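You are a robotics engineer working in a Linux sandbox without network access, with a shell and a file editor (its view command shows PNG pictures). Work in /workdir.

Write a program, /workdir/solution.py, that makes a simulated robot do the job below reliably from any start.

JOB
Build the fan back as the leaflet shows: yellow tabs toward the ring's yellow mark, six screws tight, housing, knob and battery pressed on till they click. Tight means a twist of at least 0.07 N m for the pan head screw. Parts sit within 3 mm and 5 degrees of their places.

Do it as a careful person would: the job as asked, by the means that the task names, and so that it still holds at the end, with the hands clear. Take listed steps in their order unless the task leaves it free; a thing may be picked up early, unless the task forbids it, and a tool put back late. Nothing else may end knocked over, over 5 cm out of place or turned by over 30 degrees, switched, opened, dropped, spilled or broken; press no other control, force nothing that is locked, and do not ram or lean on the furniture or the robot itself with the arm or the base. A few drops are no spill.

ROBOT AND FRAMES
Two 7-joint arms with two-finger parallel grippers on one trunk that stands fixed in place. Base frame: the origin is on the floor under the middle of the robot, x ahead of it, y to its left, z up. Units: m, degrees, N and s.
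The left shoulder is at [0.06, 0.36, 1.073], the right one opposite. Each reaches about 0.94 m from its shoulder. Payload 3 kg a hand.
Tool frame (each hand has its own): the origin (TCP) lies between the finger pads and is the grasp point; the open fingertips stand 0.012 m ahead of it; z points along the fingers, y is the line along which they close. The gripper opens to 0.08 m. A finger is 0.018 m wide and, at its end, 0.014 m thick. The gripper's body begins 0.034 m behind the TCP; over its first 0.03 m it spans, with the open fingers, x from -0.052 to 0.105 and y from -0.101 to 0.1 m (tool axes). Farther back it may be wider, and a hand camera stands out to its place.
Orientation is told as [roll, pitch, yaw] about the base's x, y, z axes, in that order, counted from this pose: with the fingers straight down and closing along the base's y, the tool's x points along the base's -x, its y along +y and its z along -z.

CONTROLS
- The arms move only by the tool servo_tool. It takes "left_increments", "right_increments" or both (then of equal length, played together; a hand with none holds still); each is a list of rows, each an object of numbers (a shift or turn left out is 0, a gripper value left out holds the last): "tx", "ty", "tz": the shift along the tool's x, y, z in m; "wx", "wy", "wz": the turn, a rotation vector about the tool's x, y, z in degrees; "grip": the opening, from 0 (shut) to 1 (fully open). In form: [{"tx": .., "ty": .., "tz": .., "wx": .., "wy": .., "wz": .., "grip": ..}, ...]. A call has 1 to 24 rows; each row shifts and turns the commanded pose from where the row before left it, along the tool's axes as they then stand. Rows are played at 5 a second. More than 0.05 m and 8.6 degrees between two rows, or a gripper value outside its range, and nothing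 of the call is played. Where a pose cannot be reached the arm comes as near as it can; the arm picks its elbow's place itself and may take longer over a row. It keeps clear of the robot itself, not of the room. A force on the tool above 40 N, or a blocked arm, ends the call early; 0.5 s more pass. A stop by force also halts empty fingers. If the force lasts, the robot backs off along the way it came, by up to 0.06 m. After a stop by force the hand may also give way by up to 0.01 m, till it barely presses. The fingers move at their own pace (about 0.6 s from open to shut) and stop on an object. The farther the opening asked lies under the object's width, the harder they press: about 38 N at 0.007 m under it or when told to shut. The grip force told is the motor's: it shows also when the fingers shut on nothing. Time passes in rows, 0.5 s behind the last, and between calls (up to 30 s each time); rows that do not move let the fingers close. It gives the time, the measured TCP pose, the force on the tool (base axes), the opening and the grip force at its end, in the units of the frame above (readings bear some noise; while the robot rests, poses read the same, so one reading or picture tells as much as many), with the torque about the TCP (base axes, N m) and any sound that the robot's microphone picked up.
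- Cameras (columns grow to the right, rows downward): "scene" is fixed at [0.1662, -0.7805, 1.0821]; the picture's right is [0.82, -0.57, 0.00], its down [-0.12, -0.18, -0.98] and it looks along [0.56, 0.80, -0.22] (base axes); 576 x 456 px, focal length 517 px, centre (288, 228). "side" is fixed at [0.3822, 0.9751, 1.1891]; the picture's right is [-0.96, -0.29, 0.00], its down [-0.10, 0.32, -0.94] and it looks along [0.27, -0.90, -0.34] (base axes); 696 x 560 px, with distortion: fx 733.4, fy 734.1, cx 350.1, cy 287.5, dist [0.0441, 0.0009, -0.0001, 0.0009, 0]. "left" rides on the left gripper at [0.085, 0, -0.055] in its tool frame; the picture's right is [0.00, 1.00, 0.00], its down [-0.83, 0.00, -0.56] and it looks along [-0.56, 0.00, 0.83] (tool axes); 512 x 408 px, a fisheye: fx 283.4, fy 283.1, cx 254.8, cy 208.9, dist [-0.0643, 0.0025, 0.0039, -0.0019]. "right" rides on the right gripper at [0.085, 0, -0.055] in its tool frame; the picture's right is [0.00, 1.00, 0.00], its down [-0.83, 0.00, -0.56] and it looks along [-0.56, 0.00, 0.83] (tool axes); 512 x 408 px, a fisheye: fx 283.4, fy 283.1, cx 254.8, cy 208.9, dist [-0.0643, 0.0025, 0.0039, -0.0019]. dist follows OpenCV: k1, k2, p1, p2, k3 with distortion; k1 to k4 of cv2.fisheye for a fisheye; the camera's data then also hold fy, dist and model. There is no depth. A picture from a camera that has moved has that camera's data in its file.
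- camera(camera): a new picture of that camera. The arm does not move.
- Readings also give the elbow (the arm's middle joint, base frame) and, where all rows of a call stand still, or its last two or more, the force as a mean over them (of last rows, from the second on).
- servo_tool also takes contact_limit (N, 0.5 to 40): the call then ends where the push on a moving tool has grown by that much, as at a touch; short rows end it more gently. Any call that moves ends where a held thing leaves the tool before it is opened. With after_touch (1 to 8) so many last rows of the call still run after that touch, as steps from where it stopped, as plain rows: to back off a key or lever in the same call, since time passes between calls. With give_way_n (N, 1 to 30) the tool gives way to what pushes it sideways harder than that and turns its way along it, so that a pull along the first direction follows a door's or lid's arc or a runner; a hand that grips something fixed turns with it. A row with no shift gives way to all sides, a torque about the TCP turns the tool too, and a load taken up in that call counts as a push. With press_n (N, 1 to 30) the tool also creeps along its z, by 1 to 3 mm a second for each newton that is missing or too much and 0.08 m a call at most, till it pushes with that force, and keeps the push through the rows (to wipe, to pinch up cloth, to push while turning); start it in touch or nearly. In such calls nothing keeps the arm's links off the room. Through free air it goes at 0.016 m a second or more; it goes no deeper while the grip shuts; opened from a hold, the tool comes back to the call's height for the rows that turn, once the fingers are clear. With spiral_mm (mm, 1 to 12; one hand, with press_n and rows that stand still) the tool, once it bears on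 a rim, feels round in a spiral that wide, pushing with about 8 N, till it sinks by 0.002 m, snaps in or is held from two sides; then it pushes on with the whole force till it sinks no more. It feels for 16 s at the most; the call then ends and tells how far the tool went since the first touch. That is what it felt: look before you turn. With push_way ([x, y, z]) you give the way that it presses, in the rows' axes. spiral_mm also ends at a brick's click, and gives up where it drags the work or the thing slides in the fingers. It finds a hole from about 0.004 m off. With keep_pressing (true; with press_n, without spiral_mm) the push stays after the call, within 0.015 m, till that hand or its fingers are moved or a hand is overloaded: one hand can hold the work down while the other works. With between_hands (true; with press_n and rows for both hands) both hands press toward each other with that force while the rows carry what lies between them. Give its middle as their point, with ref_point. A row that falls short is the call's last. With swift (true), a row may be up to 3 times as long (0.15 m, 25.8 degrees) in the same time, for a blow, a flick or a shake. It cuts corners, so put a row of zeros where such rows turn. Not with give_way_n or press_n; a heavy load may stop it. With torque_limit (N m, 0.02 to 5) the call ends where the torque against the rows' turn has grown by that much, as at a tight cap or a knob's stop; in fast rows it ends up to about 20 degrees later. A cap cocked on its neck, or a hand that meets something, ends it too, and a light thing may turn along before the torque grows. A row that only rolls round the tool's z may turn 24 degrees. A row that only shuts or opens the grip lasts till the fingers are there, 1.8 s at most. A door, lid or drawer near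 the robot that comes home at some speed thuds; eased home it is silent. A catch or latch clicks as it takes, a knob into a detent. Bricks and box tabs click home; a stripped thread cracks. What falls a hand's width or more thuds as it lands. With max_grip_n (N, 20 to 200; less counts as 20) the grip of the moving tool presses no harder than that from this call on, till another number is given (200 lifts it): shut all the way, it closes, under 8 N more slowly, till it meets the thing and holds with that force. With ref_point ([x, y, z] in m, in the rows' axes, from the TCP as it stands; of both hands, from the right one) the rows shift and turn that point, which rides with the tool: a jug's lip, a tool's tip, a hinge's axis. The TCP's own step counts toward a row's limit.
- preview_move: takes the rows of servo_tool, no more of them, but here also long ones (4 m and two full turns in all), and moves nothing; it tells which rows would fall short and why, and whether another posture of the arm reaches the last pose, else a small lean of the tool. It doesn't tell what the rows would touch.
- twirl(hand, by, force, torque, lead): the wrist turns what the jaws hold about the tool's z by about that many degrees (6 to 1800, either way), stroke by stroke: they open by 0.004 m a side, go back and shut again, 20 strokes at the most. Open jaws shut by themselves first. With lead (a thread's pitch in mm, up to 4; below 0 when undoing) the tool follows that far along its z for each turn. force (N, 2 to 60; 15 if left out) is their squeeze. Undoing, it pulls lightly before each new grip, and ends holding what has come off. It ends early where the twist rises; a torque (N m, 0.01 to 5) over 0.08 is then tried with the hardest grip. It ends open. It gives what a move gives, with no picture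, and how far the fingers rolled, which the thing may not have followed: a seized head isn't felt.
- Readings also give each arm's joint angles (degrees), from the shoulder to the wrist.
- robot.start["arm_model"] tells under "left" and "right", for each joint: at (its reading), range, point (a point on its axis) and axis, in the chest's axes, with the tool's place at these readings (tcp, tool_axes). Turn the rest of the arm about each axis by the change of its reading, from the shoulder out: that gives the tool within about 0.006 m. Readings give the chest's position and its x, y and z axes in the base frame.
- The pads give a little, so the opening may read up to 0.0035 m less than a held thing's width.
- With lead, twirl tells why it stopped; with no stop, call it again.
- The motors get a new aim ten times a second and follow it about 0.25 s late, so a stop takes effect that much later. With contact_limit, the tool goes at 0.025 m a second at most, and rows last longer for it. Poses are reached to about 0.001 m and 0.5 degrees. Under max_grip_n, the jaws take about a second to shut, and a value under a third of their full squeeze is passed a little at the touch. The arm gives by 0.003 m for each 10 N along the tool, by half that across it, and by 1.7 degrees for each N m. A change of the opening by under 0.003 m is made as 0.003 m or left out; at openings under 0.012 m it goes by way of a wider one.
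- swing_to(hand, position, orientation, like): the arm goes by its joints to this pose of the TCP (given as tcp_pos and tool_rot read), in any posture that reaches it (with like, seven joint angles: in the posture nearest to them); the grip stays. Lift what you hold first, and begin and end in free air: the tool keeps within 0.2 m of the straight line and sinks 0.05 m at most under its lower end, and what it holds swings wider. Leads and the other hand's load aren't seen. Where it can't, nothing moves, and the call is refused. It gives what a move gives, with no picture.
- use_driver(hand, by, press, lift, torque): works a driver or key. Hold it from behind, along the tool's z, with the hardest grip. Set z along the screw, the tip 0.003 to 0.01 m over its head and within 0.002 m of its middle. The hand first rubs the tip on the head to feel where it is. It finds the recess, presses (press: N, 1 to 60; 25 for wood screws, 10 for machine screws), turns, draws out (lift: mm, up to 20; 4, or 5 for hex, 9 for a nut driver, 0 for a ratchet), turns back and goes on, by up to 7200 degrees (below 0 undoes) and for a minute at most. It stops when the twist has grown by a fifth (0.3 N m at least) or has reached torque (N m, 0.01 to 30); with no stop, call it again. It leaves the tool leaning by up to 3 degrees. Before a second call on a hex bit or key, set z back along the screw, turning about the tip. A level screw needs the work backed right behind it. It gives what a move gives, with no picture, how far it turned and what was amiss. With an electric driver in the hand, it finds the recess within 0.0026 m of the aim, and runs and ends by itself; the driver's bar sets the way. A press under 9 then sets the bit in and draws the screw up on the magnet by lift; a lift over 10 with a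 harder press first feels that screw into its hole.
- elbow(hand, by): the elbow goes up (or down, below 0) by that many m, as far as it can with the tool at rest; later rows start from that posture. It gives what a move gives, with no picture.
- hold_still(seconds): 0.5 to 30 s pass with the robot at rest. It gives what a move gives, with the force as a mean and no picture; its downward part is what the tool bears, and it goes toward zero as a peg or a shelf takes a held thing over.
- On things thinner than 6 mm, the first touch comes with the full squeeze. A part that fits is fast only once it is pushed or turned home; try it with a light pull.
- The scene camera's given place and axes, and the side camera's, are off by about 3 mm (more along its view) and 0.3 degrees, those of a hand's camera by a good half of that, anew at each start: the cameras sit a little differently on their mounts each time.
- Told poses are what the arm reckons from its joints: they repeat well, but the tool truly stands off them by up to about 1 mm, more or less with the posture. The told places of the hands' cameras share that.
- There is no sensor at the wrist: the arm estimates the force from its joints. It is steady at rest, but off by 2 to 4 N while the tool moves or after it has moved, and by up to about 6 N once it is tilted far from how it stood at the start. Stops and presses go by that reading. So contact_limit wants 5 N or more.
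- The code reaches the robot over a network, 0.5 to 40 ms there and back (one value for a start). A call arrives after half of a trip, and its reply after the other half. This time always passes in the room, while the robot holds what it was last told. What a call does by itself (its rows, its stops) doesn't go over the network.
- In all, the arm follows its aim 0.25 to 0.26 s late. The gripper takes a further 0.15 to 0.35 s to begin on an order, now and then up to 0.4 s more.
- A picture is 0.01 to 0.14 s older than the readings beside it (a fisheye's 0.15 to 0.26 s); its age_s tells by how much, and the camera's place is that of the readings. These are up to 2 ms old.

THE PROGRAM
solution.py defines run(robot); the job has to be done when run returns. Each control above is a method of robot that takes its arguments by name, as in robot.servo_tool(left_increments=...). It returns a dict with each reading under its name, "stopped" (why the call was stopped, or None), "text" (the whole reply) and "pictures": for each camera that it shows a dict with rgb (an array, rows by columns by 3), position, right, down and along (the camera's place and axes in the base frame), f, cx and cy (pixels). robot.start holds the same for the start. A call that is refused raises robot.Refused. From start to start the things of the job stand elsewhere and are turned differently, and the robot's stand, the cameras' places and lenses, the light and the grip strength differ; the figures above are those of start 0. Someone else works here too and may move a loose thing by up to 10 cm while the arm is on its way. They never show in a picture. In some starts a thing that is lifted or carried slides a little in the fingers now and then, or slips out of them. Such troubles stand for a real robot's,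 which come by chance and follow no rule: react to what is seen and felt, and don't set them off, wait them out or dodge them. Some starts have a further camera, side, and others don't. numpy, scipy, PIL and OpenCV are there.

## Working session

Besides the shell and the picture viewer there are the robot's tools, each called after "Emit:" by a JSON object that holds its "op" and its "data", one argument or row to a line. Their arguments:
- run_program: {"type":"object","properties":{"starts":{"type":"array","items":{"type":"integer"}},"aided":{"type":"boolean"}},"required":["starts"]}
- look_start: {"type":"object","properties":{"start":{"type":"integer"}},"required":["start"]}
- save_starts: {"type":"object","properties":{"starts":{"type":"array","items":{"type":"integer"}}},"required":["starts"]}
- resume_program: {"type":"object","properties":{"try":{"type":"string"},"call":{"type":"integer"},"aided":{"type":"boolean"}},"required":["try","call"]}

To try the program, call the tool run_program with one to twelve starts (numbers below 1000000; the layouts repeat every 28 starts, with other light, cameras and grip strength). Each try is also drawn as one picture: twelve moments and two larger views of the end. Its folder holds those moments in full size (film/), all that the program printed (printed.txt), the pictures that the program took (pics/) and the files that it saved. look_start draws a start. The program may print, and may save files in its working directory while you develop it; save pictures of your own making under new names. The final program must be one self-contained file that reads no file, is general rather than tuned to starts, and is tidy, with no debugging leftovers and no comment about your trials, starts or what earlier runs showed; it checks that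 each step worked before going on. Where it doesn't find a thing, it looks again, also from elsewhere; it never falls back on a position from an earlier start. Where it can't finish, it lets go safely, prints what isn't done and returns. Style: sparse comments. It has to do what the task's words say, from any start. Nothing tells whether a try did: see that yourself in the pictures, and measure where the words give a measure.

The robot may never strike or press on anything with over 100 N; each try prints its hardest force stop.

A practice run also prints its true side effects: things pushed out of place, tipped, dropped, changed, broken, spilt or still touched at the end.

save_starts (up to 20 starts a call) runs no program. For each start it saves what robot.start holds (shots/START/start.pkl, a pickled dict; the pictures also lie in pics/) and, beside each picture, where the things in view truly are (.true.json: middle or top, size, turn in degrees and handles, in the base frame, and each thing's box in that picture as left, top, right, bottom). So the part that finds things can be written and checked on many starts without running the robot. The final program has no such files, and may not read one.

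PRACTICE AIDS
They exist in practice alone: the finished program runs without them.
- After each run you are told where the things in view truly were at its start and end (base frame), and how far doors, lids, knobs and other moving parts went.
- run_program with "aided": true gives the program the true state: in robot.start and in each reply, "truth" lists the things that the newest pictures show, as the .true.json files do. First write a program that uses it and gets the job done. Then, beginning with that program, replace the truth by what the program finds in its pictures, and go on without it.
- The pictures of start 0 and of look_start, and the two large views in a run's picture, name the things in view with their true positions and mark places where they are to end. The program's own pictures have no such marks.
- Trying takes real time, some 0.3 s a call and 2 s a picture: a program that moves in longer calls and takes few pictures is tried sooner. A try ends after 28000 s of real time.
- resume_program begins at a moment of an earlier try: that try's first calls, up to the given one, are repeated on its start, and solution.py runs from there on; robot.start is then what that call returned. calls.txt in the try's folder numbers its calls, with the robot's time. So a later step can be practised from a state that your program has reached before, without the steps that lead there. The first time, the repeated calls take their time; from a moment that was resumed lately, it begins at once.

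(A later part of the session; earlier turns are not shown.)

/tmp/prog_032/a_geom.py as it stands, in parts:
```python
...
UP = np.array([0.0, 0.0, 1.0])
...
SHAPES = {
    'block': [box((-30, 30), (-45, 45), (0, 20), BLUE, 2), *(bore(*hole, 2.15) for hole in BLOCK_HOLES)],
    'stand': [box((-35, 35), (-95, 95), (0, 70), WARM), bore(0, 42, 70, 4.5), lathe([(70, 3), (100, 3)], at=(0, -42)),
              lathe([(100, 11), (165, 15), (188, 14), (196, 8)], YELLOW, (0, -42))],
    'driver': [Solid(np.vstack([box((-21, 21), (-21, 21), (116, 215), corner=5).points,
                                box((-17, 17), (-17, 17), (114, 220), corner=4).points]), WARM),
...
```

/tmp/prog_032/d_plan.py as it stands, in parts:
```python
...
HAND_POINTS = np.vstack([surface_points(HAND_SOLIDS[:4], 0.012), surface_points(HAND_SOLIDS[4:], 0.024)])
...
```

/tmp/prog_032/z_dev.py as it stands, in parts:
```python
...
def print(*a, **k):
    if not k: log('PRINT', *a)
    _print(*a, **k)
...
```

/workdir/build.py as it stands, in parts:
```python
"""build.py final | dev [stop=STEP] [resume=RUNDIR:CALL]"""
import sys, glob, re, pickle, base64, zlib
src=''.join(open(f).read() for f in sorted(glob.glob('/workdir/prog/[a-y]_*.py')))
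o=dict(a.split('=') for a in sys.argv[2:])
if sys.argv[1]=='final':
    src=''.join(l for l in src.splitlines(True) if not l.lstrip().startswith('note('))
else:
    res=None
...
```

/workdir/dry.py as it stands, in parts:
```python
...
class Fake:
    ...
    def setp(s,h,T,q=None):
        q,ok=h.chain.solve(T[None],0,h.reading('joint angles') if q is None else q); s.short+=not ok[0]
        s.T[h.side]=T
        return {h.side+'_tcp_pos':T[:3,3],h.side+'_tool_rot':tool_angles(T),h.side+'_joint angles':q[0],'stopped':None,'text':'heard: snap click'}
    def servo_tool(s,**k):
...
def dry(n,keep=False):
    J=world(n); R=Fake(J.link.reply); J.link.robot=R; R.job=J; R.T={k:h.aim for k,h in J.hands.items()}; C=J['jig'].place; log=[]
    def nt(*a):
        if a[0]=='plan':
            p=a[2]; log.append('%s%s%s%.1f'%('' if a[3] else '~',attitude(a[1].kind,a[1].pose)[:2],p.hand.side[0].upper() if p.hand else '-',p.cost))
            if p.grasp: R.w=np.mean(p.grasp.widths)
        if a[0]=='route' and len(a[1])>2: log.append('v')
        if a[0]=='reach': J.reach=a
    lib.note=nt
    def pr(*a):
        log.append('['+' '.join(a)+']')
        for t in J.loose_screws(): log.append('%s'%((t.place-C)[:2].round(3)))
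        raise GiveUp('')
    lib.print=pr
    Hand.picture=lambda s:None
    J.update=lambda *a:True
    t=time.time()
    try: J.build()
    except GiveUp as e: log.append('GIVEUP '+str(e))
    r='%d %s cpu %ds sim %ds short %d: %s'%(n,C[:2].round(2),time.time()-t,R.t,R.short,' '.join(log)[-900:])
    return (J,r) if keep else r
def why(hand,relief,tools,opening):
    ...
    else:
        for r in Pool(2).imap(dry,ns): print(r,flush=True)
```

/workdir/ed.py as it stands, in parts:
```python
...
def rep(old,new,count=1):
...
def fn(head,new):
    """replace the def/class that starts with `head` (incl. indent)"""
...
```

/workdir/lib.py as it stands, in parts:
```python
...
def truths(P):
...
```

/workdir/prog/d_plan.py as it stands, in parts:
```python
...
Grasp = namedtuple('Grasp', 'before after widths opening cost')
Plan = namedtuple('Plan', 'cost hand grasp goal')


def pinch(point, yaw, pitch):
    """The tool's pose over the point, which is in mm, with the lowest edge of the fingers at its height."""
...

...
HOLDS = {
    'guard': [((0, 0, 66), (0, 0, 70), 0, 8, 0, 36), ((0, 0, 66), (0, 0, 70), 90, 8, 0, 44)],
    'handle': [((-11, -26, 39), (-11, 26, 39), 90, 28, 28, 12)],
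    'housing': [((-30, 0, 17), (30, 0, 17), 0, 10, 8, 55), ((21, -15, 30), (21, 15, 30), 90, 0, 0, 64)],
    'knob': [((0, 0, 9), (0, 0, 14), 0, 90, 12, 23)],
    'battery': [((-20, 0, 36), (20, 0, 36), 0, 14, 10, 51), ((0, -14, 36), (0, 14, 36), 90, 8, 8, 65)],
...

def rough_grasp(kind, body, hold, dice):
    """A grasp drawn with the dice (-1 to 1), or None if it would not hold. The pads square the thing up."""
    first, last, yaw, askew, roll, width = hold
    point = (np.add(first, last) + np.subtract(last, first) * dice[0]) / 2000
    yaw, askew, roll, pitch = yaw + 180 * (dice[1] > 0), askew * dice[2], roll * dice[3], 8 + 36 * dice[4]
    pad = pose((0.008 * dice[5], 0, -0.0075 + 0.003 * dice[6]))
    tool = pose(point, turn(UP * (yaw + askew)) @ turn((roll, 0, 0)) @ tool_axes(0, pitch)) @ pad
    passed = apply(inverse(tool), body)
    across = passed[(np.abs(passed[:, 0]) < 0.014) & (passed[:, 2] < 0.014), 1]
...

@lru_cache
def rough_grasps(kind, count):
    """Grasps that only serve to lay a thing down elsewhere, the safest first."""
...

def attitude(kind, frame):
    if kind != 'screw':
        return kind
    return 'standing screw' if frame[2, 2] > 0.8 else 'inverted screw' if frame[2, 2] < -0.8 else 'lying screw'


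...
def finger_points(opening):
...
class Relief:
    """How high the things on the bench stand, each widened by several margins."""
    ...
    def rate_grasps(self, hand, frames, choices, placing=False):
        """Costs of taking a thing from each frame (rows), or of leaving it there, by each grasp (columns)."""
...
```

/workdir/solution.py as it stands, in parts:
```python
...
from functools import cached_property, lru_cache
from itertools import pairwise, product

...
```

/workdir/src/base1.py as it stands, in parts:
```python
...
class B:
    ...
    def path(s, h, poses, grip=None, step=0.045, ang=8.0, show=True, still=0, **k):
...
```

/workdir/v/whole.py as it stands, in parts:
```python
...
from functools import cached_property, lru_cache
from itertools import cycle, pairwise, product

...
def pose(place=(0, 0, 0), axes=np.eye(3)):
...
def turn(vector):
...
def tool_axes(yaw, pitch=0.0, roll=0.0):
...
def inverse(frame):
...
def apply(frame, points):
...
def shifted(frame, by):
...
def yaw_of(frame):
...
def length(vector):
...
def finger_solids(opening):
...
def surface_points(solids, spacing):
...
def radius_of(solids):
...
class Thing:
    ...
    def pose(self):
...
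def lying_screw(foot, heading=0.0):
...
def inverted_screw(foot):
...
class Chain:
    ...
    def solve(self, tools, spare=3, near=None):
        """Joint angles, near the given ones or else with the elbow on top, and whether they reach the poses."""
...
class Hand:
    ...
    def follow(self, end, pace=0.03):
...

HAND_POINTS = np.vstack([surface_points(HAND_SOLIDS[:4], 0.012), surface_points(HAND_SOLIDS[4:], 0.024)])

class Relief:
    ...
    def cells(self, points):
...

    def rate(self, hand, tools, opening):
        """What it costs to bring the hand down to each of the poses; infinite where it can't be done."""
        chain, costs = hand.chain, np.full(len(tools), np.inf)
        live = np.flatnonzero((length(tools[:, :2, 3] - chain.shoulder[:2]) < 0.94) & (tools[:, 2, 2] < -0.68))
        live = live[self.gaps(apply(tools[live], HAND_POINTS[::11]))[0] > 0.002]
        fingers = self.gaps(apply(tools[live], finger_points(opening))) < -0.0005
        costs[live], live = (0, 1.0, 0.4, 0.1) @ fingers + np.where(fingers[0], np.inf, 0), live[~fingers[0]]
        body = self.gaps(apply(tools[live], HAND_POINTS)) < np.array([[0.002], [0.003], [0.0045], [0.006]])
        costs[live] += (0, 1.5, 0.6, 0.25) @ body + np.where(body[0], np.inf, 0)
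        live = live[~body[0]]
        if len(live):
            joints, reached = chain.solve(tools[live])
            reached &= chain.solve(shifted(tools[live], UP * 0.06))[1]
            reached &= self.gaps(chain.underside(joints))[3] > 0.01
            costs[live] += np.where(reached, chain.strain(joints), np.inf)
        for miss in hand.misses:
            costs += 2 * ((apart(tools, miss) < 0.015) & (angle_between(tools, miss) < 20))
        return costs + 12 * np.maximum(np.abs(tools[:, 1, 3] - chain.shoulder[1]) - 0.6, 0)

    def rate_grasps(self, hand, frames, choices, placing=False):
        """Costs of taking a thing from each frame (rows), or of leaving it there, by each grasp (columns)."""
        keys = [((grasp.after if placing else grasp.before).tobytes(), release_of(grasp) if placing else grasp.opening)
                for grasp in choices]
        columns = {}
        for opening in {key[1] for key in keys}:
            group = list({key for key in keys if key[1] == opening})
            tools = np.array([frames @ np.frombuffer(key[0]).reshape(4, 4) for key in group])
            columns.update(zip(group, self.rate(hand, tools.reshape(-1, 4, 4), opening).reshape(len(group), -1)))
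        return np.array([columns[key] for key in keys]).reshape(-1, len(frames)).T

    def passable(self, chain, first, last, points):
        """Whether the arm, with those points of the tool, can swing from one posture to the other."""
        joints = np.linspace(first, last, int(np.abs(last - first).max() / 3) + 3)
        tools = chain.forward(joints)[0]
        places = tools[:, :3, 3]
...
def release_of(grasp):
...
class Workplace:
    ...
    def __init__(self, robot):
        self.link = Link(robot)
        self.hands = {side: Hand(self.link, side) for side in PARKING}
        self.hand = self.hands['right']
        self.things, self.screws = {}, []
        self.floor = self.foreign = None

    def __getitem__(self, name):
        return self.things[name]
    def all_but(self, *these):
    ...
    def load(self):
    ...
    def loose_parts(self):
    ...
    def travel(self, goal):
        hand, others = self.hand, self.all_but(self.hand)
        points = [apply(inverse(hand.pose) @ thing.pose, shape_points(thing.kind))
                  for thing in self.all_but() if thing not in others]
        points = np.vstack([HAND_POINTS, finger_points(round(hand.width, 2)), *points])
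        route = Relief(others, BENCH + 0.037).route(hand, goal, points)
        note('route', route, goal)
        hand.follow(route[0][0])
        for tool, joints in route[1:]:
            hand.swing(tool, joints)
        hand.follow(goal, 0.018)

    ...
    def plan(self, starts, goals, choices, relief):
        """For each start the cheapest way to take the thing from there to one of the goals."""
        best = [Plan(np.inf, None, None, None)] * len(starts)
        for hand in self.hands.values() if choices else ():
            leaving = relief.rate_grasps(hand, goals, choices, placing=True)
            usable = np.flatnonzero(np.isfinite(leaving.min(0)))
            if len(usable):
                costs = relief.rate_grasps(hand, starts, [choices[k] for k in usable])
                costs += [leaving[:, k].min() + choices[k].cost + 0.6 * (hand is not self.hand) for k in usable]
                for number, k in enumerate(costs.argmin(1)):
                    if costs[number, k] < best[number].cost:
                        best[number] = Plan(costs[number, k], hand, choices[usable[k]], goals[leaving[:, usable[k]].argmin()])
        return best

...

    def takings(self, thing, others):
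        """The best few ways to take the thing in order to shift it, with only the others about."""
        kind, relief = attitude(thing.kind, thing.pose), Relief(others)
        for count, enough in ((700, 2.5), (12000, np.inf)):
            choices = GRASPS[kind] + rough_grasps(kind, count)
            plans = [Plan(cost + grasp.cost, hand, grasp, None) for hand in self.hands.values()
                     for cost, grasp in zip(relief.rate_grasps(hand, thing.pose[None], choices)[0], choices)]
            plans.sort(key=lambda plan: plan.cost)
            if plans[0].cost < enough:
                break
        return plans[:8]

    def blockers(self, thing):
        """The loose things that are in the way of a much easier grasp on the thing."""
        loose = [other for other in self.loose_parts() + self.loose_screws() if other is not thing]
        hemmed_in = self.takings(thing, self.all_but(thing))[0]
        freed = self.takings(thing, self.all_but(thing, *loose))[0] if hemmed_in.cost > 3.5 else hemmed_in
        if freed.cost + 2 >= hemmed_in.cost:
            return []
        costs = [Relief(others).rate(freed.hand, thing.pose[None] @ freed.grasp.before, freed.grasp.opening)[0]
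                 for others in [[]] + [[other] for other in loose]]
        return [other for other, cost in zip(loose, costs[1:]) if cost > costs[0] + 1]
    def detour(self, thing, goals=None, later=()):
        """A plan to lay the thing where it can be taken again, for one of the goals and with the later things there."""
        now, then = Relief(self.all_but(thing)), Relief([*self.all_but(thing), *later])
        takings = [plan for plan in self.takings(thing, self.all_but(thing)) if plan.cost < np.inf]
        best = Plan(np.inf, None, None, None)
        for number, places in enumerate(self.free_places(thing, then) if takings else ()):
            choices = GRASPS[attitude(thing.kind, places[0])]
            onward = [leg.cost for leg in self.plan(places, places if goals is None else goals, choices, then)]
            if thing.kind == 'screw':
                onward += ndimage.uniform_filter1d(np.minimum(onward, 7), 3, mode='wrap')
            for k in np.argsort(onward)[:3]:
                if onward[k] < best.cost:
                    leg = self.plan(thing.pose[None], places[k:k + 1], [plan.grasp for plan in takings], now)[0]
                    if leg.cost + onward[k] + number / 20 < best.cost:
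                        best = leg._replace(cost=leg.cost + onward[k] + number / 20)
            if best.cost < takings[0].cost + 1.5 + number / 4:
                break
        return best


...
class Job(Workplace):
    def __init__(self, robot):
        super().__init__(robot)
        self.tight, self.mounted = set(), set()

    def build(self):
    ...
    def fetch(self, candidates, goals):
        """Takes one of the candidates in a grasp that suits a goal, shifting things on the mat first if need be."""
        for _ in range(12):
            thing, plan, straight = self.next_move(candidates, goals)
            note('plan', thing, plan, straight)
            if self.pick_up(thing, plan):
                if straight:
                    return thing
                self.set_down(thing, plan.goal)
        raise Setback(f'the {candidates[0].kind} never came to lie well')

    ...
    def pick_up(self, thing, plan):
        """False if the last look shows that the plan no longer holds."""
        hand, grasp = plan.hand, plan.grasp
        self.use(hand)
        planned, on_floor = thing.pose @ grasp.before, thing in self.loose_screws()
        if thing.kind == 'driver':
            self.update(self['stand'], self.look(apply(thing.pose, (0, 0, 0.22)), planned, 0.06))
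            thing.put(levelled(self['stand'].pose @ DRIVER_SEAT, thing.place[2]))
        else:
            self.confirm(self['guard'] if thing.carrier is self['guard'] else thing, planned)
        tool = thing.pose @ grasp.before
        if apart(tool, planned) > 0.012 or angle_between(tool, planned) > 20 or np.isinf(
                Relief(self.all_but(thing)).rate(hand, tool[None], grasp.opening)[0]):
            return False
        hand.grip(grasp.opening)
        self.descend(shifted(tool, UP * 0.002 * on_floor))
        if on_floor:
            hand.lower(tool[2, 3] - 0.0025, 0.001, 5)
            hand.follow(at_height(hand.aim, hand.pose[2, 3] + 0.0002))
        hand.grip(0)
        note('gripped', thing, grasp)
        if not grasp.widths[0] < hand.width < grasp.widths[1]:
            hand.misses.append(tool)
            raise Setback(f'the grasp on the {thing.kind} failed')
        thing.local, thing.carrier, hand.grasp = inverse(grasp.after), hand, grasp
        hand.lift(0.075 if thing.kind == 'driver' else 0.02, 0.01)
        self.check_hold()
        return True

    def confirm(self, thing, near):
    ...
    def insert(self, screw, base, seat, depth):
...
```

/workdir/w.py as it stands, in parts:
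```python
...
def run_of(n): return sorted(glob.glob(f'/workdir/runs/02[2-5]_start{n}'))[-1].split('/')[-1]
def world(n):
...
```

View /workdir/v/a.png

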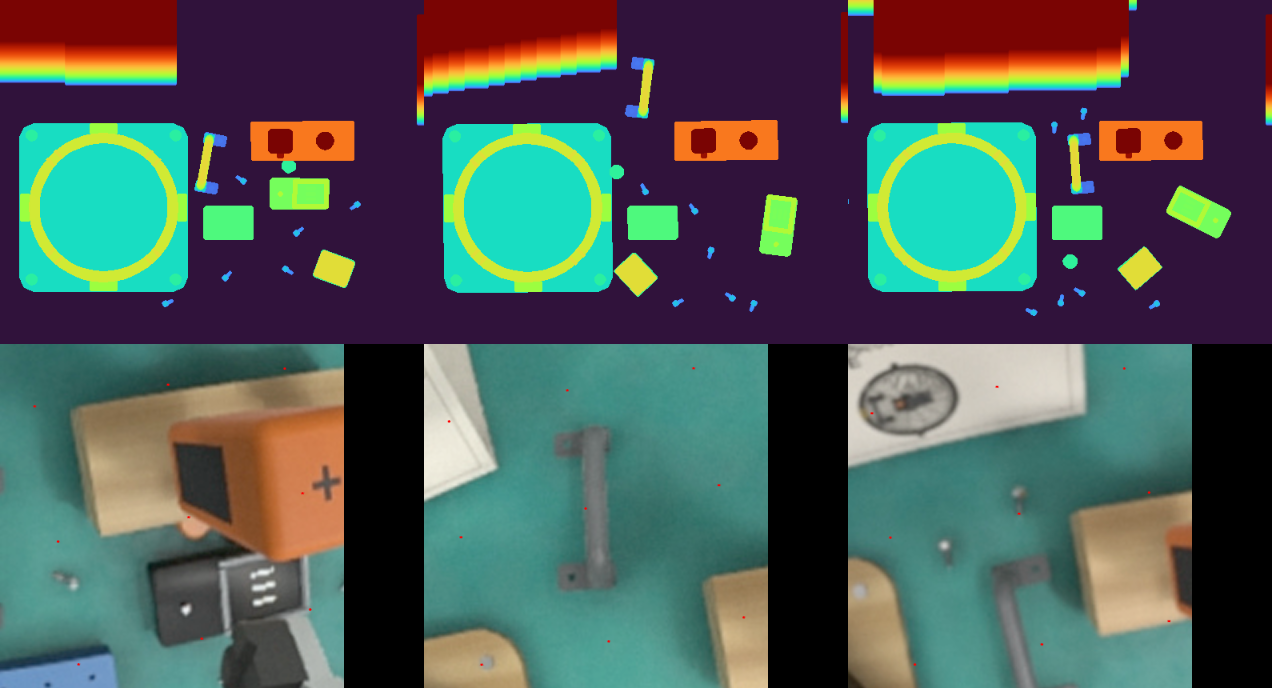

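```bash
cd /workdir && cat > /tmp/e.py <<'EOF'
import sys,re; sys.path.insert(0,'/workdir')
from ed import *
rep("((-11, -26, 39), (-11, 26, 39), 90, 28, 28, 12)","((-11, -35, 39), (-11, 35, 39), 90, 28, 28, 12)")
fn('def rough_grasp(','''
def resting(kind):
    return {'lying screw': lying_screw(0), 'inverted screw': inverted_screw(0)}.get(kind, np.eye(4))


@lru_cache
def passed_points(kind):
    """The points of a resting thing that the fingers have to pass on their way down."""
    solids = SHAPES['guard'][2:3] if kind == 'guard' else SHAPES[kind.split()[-1]]
    points = apply(resting(kind), surface_points(solids, radius_of(solids) / 8 + 0.001))
    return np.vstack([points - UP * drop for drop in (0, 0.005, 0.01)])


def rough_grasp(kind, dice):
    """A grasp that only serves to lay a thing down elsewhere, drawn with ten dice (-1 to 1); None if it would not hold."""
    first, last, yaw, askew, roll, width = HOLDS[kind][-int(dice[9] > 0)]
    point = (np.add(first, last) + np.subtract(last, first) * dice[0]) / 2000
    yaw, askew, roll, pitch = yaw + 180 * (dice[1] > 0), askew * dice[2], roll * dice[3], 7 + 38 * dice[4]
    tool = pose(point, turn(UP * (yaw + askew)) @ turn((roll, 0, 0)) @ tool_axes(0, pitch))
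    tool = tool @ pose((0.008 * dice[5], 0, -0.0075 + 0.003 * dice[6]))
    x, y, z = apply(inverse(tool), passed_points(kind)).T
    across, meets_palm = y[(np.abs(x) < 0.014) & (z < 0.014)], z[x > -0.056].min() < -0.031
    opening = min(round(np.ptp(across) * 250 + 3 * 2.5 ** dice[7]) / 250, 0.08)
    play = (opening - np.ptp(across)) / 2 - 0.0016
    tool = tool @ pose((0, (across.min() + across.max()) / 2 + play * dice[8], 0))
    lowest = apply(tool, finger_points(opening))[:, 2].min() - 0.0005
    tool = shifted(tool, -UP * (lowest if 'screw' in kind else min(lowest - 0.002, 0)))
    x, y, z = apply(inverse(tool), point)
    margins = np.array([0.008 - abs(x), 0.011 - z, play * (1 - abs(dice[8]))])
    if margins.min() < 0 or meets_palm:
        return None
    cost = (2 * np.exp(-1000 * margins).sum() + (pitch / 50) ** 2 + (roll / 20) ** 2 + (y / 0.01) ** 2
            + (length(point[:2]) / 0.035) ** 2 + (askew / 90) ** 2 * {'knob': 0, 'inverted screw': 0, 'lying screw': 2.5}.get(kind, 10))
    if kind == 'lying screw':
        after = inverse(lying_screw(0)) @ pinch((-2, 0, 0), yaw, pitch)
    elif kind == 'inverted screw':
        after = inverse(lying_screw(0)) @ pinch((-4, 0, 0), *((0, 45) if pitch < 10 else (180, -24)))
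    else:
        after = pose(point, turn(UP * yaw) @ turn((roll * (kind == 'handle'), 0, 0)) @ tool_axes(0, pitch)) @ pose((-x, 0, -z))
    return Grasp(inverse(resting(kind)) @ tool, after, (width / 1000 - 0.004, width / 1000 + 0.012), opening, cost)
''')
s=open('prog/d_plan.py').read(); a=s.index('@lru_cache\ndef rough_grasps'); b=s.index('def attitude('); open('prog/d_plan.py','w').write(s[:a]+s[b:])
rep('from itertools import cycle, pairwise, product','from itertools import pairwise, product')
fn('    def takings(','''
    def takings(self, thing, others):
        """The best few ways to take the thing in order to shift it. In a tight spot they are bred from near misses."""
        kind, relief = attitude(thing.kind, thing.pose), Relief(others)
        throws, plans = self.random.uniform(-1, 1, (600, 10)), []
        for number, lift in enumerate((0, 0.016, 0.009, 0.004, 0, 0, 0)):
            drawn = [(grasp, dice) for dice in throws if (grasp := rough_grasp(kind, dice))]
            choices, frames = [grasp for grasp, _ in drawn], shifted(thing.pose, UP * lift)[None]
            rated = [(Plan(cost + grasp.cost, hand, grasp, None), dice) for hand in self.hands.values()
                     for cost, (grasp, dice) in zip(relief.rate_grasps(hand, frames, choices)[0], drawn) if cost < np.inf]
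            rated = sorted(rated, key=lambda pair: pair[0].cost)[:300 if lift else 12]
            plans = sorted(plans + [plan for plan, _ in rated if not lift], key=lambda plan: plan.cost)
            if plans and plans[0].cost < 2.5 or number > 1 and not rated:
                break
            if number and rated:
                parents = self.random.choice([dice for _, dice in rated], 2500)
                throws = np.clip(parents + self.random.normal(0, 0.15, parents.shape), -1, 1)
            else:
                throws = self.random.uniform(-1, 1, (15000, 10))
        return plans[:8] or [NO_PLAN]
''')
rep("Plan = namedtuple('Plan', 'cost hand grasp goal')\n","Plan = namedtuple('Plan', 'cost hand grasp goal')\nNO_PLAN = Plan(np.inf, None, None, None)\n")
rep("best = [Plan(np.inf, None, None, None)] * len(starts)","best = [NO_PLAN] * len(starts)")
rep("best = Plan(np.inf, None, None, None)\n        for number, places","best = NO_PLAN\n        for number, places")
rep("        self.floor = self.foreign = None\n","        self.floor = self.foreign = None\n        self.random = np.random.default_rng(0)\n")
EOF
python /tmp/e.py && export OMP_NUM_THREADS=1 OPENBLAS_NUM_THREADS=1 && sed -i '/^for k in HOLDS/,+1d; s/if d>5/if d>3.5/' t15.py && time python t15.py 6 8 9 12 16 19 20 21 22 24 25 27
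```

```text
multiprocessing.pool.RemoteTraceback: 
"""
Traceback (most recent call last):
  File "/workdir/t15.py", line 8, in one
    o.append('%d %s %s d %.1f alone %s own %.1f %s %s %.0fs'%(n,t.kind,((t.place-C)[:2]*1000).round(),d,np.round([q.cost for q in P[::3]],1),p.grasp.cost,p.hand.side[0],tool_angles(t.pose@p.grasp.before).round(),time.time()-t0))
                                                                                                                                             ^^^^^^^^^^^^
AttributeError: 'NoneType' object has no attribute 'cost'
"""

The above exception was the direct cause of the following exception:

Traceback (most recent call last):
  File "/workdir/t15.py", line 11, in <module>
    for r in Pool(2).imap(one,[int(a) for a in sys.argv[1:]] or range(28)):
             ~~~~~~~~~~~~^^^^^^^^^^^^^^^^^^^^^^^^^^^^^^^^^^^^^^^^^^^^^^^^^
AttributeError: 'NoneType' object has no attribute 'cost'

real	0m37.921s
user	1m13.523s
sys	0m0.457s
```

```bash
cd /workdir && export OMP_NUM_THREADS=1 OPENBLAS_NUM_THREADS=1 && sed -i "s/^            o.append('%d %s %s d/            o.append('%d %s NONE'%(n,t.kind) if not p.hand else '%d %s %s d/" t15.py && time python t15.py 6 8 9 12 16 19 20 21 22 24 25 27
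```

```text
6 knob NONE
9 screw [-117. -162.] d 5.3 alone [5.4 7.8] own 3.9 r [-3.  1. 95.] 28s
12 screw [ 144. -218.] d 4.6 alone [4.8 4.8 4.8] own 3.9 r [ -1.  45. 139.] 35s
19 screw [ 158. -174.] d 7.0 alone [3.5 3.7 4. ] own 2.0 r [ -1.  38. 152.] 34s
20 screw NONE
21 screw [ 158. -246.] d 4.3 alone [2.7 2.8 2.9] own 2.5 r [-0. 28. 99.] 39s
24 screw [ -42. -159.] d 3.7 alone [3.7 3.9 3.9] own 2.2 r [  0.   0. -89.] 28s
real	4m50.887s
user	9m20.305s
sys	0m1.079s
```

```bash
cd /workdir && export OMP_NUM_THREADS=1 OPENBLAS_NUM_THREADS=1 && cat > t17.py <<'EOF'
from dry import *
J=world(6); K=J['knob']; R=Relief(J.all_but(*J.loose_parts(),*J.screws)); print(((K.place-J['stand'].place)*1000).round(1),((K.place-J['driver'].place)*1000).round(1),yaw_of(J['stand'].pose))
T=truths(pickle.load(open(f'/workdir/runs/{run_of(6)}/views.pkl','rb'))[:15]); print(T['knob'][0]['centre'],K.place,J['stand'].place)
for pitch in (-34,-30,-26,-22):
    row=[]
    for dy in (0,-10,-20):
        for dx in (-4,-9):
            T=np.array([pinch(K.place*1000+(dx,dy,8),yaw,pitch) for yaw in range(-15,16,3)])
            row.append(''.join(why(J.hands['right'],R,T,.032-dy*.002)))
    print('%4d'%pitch,'  '.join(row))
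EOF
python t17.py
```

```text
[-46.6  26.    0. ] [-46.4 -16.   -6. ] 0.30303031657681323
[0.783, -0.248, 0.758] [ 0.78332693 -0.24784736  0.75      ] [ 0.82997077 -0.27384121  0.75      ]
 -34 fffffffffff  fffbbbbbfff  fffffffffff  fffbbbbbfff  fffffffffff  ffffbbbffff
 -30 fffffffffff  ffbbbbbb#ff  fffffffffff  fff#####fff  fffffffffff  ffff###ffff
 -26 fffffbfffff  ffbbbbbbbff  fffffbfffff  fff####bfff  fffffbfffff  ffff###ffff
 -22 fffffbfffff  ffbbbbbbbff  fffffbfffff  fffbbbbbfff  fffffbfffff  fff##bb#fff
```

```bash
cd /workdir && cat > /tmp/e.py <<'EOF'
import sys,re; sys.path.insert(0,'/workdir')
from ed import *
rep('''@lru_cache
def finger_points(opening):
    return surface_points(finger_solids(opening), 0.006)
''','''def finger_points(openings):
    return FINGER_POINTS + np.multiply.outer(openings / 2 - 0.01, np.sign(FINGER_POINTS) * (0, 1, 0))
''')
rep("HAND_POINTS = np.vstack(","FINGER_POINTS = surface_points(finger_solids(0.02), 0.006)\nHAND_POINTS = np.vstack(")
rep("opening = min(round(np.ptp(across) * 250 + 3 * 2.5 ** dice[7]) / 250, 0.08)","opening = min(np.ptp(across) + 0.013 * 2.6 ** dice[7], 0.08)")
rep("finger_points(round(hand.width, 2))","finger_points(hand.width)")
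rep("finger_points(opening))) < -0.0005","finger_points(np.resize(openings, len(tools))[live]))) < -0.0005")
rep("def rate(self, hand, tools, opening):","def rate(self, hand, tools, openings):")
fn('    def rate_grasps(','''
    def rate_grasps(self, hand, frames, choices, placing=False):
        """Costs of taking a thing from each frame (rows), or of leaving it there, by each grasp (columns)."""
        keys = [(*grasp.after.flat, release_of(grasp)) if placing else (*grasp.before.flat, grasp.opening) for grasp in choices]
        keys, columns = np.unique(keys, axis=0, return_inverse=True)
        tools = frames[:, None] @ keys[:, :16].reshape(-1, 4, 4)
        return self.rate(hand, tools.reshape(-1, 4, 4), keys[:, 16]).reshape(len(frames), -1)[:, columns.ravel()]

    def misfit(self, hand, tools, openings):
        """How badly the hand would run into things in each of the poses; infinite where they are out of reach."""
        points = np.concatenate([apply(tools, finger_points(openings))[:, ::2], apply(tools, HAND_POINTS[::2])], 1)
        x, y = np.moveaxis(self.cells(points), -1, 0)
        depths = np.clip(self.layers[0][x, y] - points[..., 2], 0, 0.01)
        return np.where(hand.chain.solve(tools)[1], depths.sum(1) * 100, np.inf)
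''')
fn('    def takings(','''
    def takings(self, thing, others):
        """The best few ways to take the thing in order to shift it. In a tight spot they are bred from near misses."""
        kind, relief, plans = attitude(thing.kind, thing.pose), Relief(others), [NO_PLAN]
        for hand in sorted(self.hands.values(), key=lambda hand: length(hand.chain.shoulder - thing.place)):
            throws = self.random.uniform(-1, 1, (500, 10))
            for survivors in (0, 150, 100, 70, 50, 30, 15, 15):
                drawn = [(grasp, dice) for dice in throws if (grasp := rough_grasp(kind, dice))]
                tools, _, _, openings, risks = map(np.array, zip(*(grasp for grasp, _ in drawn)))
                costs = relief.rate(hand, thing.pose @ tools, openings) + risks
                plans += [Plan(cost, hand, grasp, None) for cost, (grasp, _) in zip(costs, drawn)]
                plans = sorted(plans, key=lambda plan: plan.cost)[:8]
                if plans[0].cost < 2.5:
                    return plans
                costs = np.minimum(costs, 8 + risks + relief.misfit(hand, thing.pose @ tools, openings))
                parents = [drawn[k][1] for k in costs.argsort()[:survivors] if costs[k] < np.inf]
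                if parents:
                    throws = self.random.normal(self.random.choice(parents, 1500), 0.08 + survivors / 1200).clip(-1, 1)
                elif survivors:
                    break
                else:
                    throws = self.random.uniform(-1, 1, (5000, 10))
        return plans
''')
rep('''        for _ in range(12):
            thing, plan, straight''','''        for _ in range(12):
            thing, plan, straight''')
rep('''        else:
            self.confirm(self['guard'] if thing.carrier is self['guard'] else thing, planned)
''','''        elif self.just_seen != (thing, self.link.reply['clock']):
            self.confirm(self['guard'] if thing.carrier is self['guard'] else thing, planned)
            self.just_seen = thing, self.link.reply['clock']
''')
rep('''        self.tight, self.mounted = set(), set()
''','''        self.tight, self.mounted, self.just_seen = set(), set(), None
''')
EOF
python /tmp/e.py && export OMP_NUM_THREADS=1 OPENBLAS_NUM_THREADS=1 && time python t15.py 6 8 9 12 16 19 20 21 22 24 25 27
```

```text
6 knob [  78. -347.] d inf alone [3.3 3.7 3.8] own 2.0 r [  2. -27.  -5.] 23s
9 screw [-117. -162.] d 3.7 alone [3.6 3.6 3.7] own 2.1 r [-0. -0. 91.] 35s
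12 screw [ 144. -218.] d 4.9 alone [4.9 5.  5. ] own 4.1 r [ -1.  45. 139.] 25s
19 screw [ 158. -174.] d 6.7 alone [3.3 3.7 3.8] own 1.8 r [ -1.  38. 153.] 23s
20 screw NONE
21 screw [ 158. -246.] d inf alone [2.8 2.8 2.9] own 1.9 r [-0. 26. 97.] 34s
24 screw [ -42. -159.] d 3.8 alone [3.8 3.9 4. ] own 2.3 r [ 0. -1. 89.] 33s
real	3m24.269s
user	6m23.743s
sys	0m2.350s
```

```bash
cd /workdir && export OMP_NUM_THREADS=1 OPENBLAS_NUM_THREADS=1 && time python dry.py 3 21 4 7
```

```text
3 [ 0.76 -0.  ] cpu 34s sim 467s short 0: lyR0.0 lyL0.9 v lyR1.6 v ~lyR2.5 lyR0.5 ~lyR2.4 lyR0.5 ~lyR5.9 lyR2.4 v guL0.0 stR1.7 v stR1.8 drR0.0 [tighten: the bit did not find the recess] GIVEUP 
21 [0.61 0.1 ] cpu 121s sim 624s short 0: ~lyR0.8 lyR0.0 ~lyR0.9 lyR0.0 ~lyR3.2 lyR0.3 ~lyR0.7 lyR0.0 ~inR2.6 lyL0.7 v ~haL0.8 ~lyR12.7 v lyR2.6 guL0.0 stL1.1 stL1.1 stL1.8 stL2.3 drR0.6 [tighten: the bit did not find the recess] GIVEUP 
4 [0.81 0.1 ] cpu 31s sim 521s short 0: lyR0.1 lyR2.4 ~lyR1.4 lyR0.1 ~lyR0.6 lyR0.1 ~lyR2.6 lyR0.5 ~lyR1.8 lyR0.5 guL0.0 stR1.7 stL3.4 v v stR1.6 drR0.0 [tighten: the bit did not find the recess] GIVEUP 
7 [0.81 0.1 ] cpu 43s sim 572s short 0: ~lyR2.3 lyR0.5 ~lyR2.1 lyL0.9 v ~lyR3.9 v lyR0.0 ~lyR2.0 lyR0.5 ~lyR5.3 lyR1.4 ~lyR4.5 lyR1.8 guL0.0 stR1.7 stL4.4 v stR1.7 drR0.0 [tighten: the bit did not find the recess] GIVEUP 
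real	2m2.913s
user	3m44.828s
sys	0m5.116s
```

```bash
cd /workdir && export OMP_NUM_THREADS=1 OPENBLAS_NUM_THREADS=1 && python - <<'EOF'
s=open('dry.py').read()
s=s.replace("    J.update=lambda *a:True\n","    J.update=lambda *a:True\n    def fr(goal):\n        J.hand.follow(shifted(goal@inverse(J['driver'].local),-UP*.002)); return goal[2,3]+.005\n    J.find_recess=fr\n")
s=s.replace("'stopped':None,'text'","'clock':s.t,'stopped':None,'text'").replace("imap(dry","imap_unordered(dry")
open('dry.py','w').write(s)
EOF
python build.py dev && mkdir -p /tmp/dryrun && (nohup python dry.py > /tmp/dry1.txt 2>&1 &) ; sleep 20
```

```text
1922 lines
```

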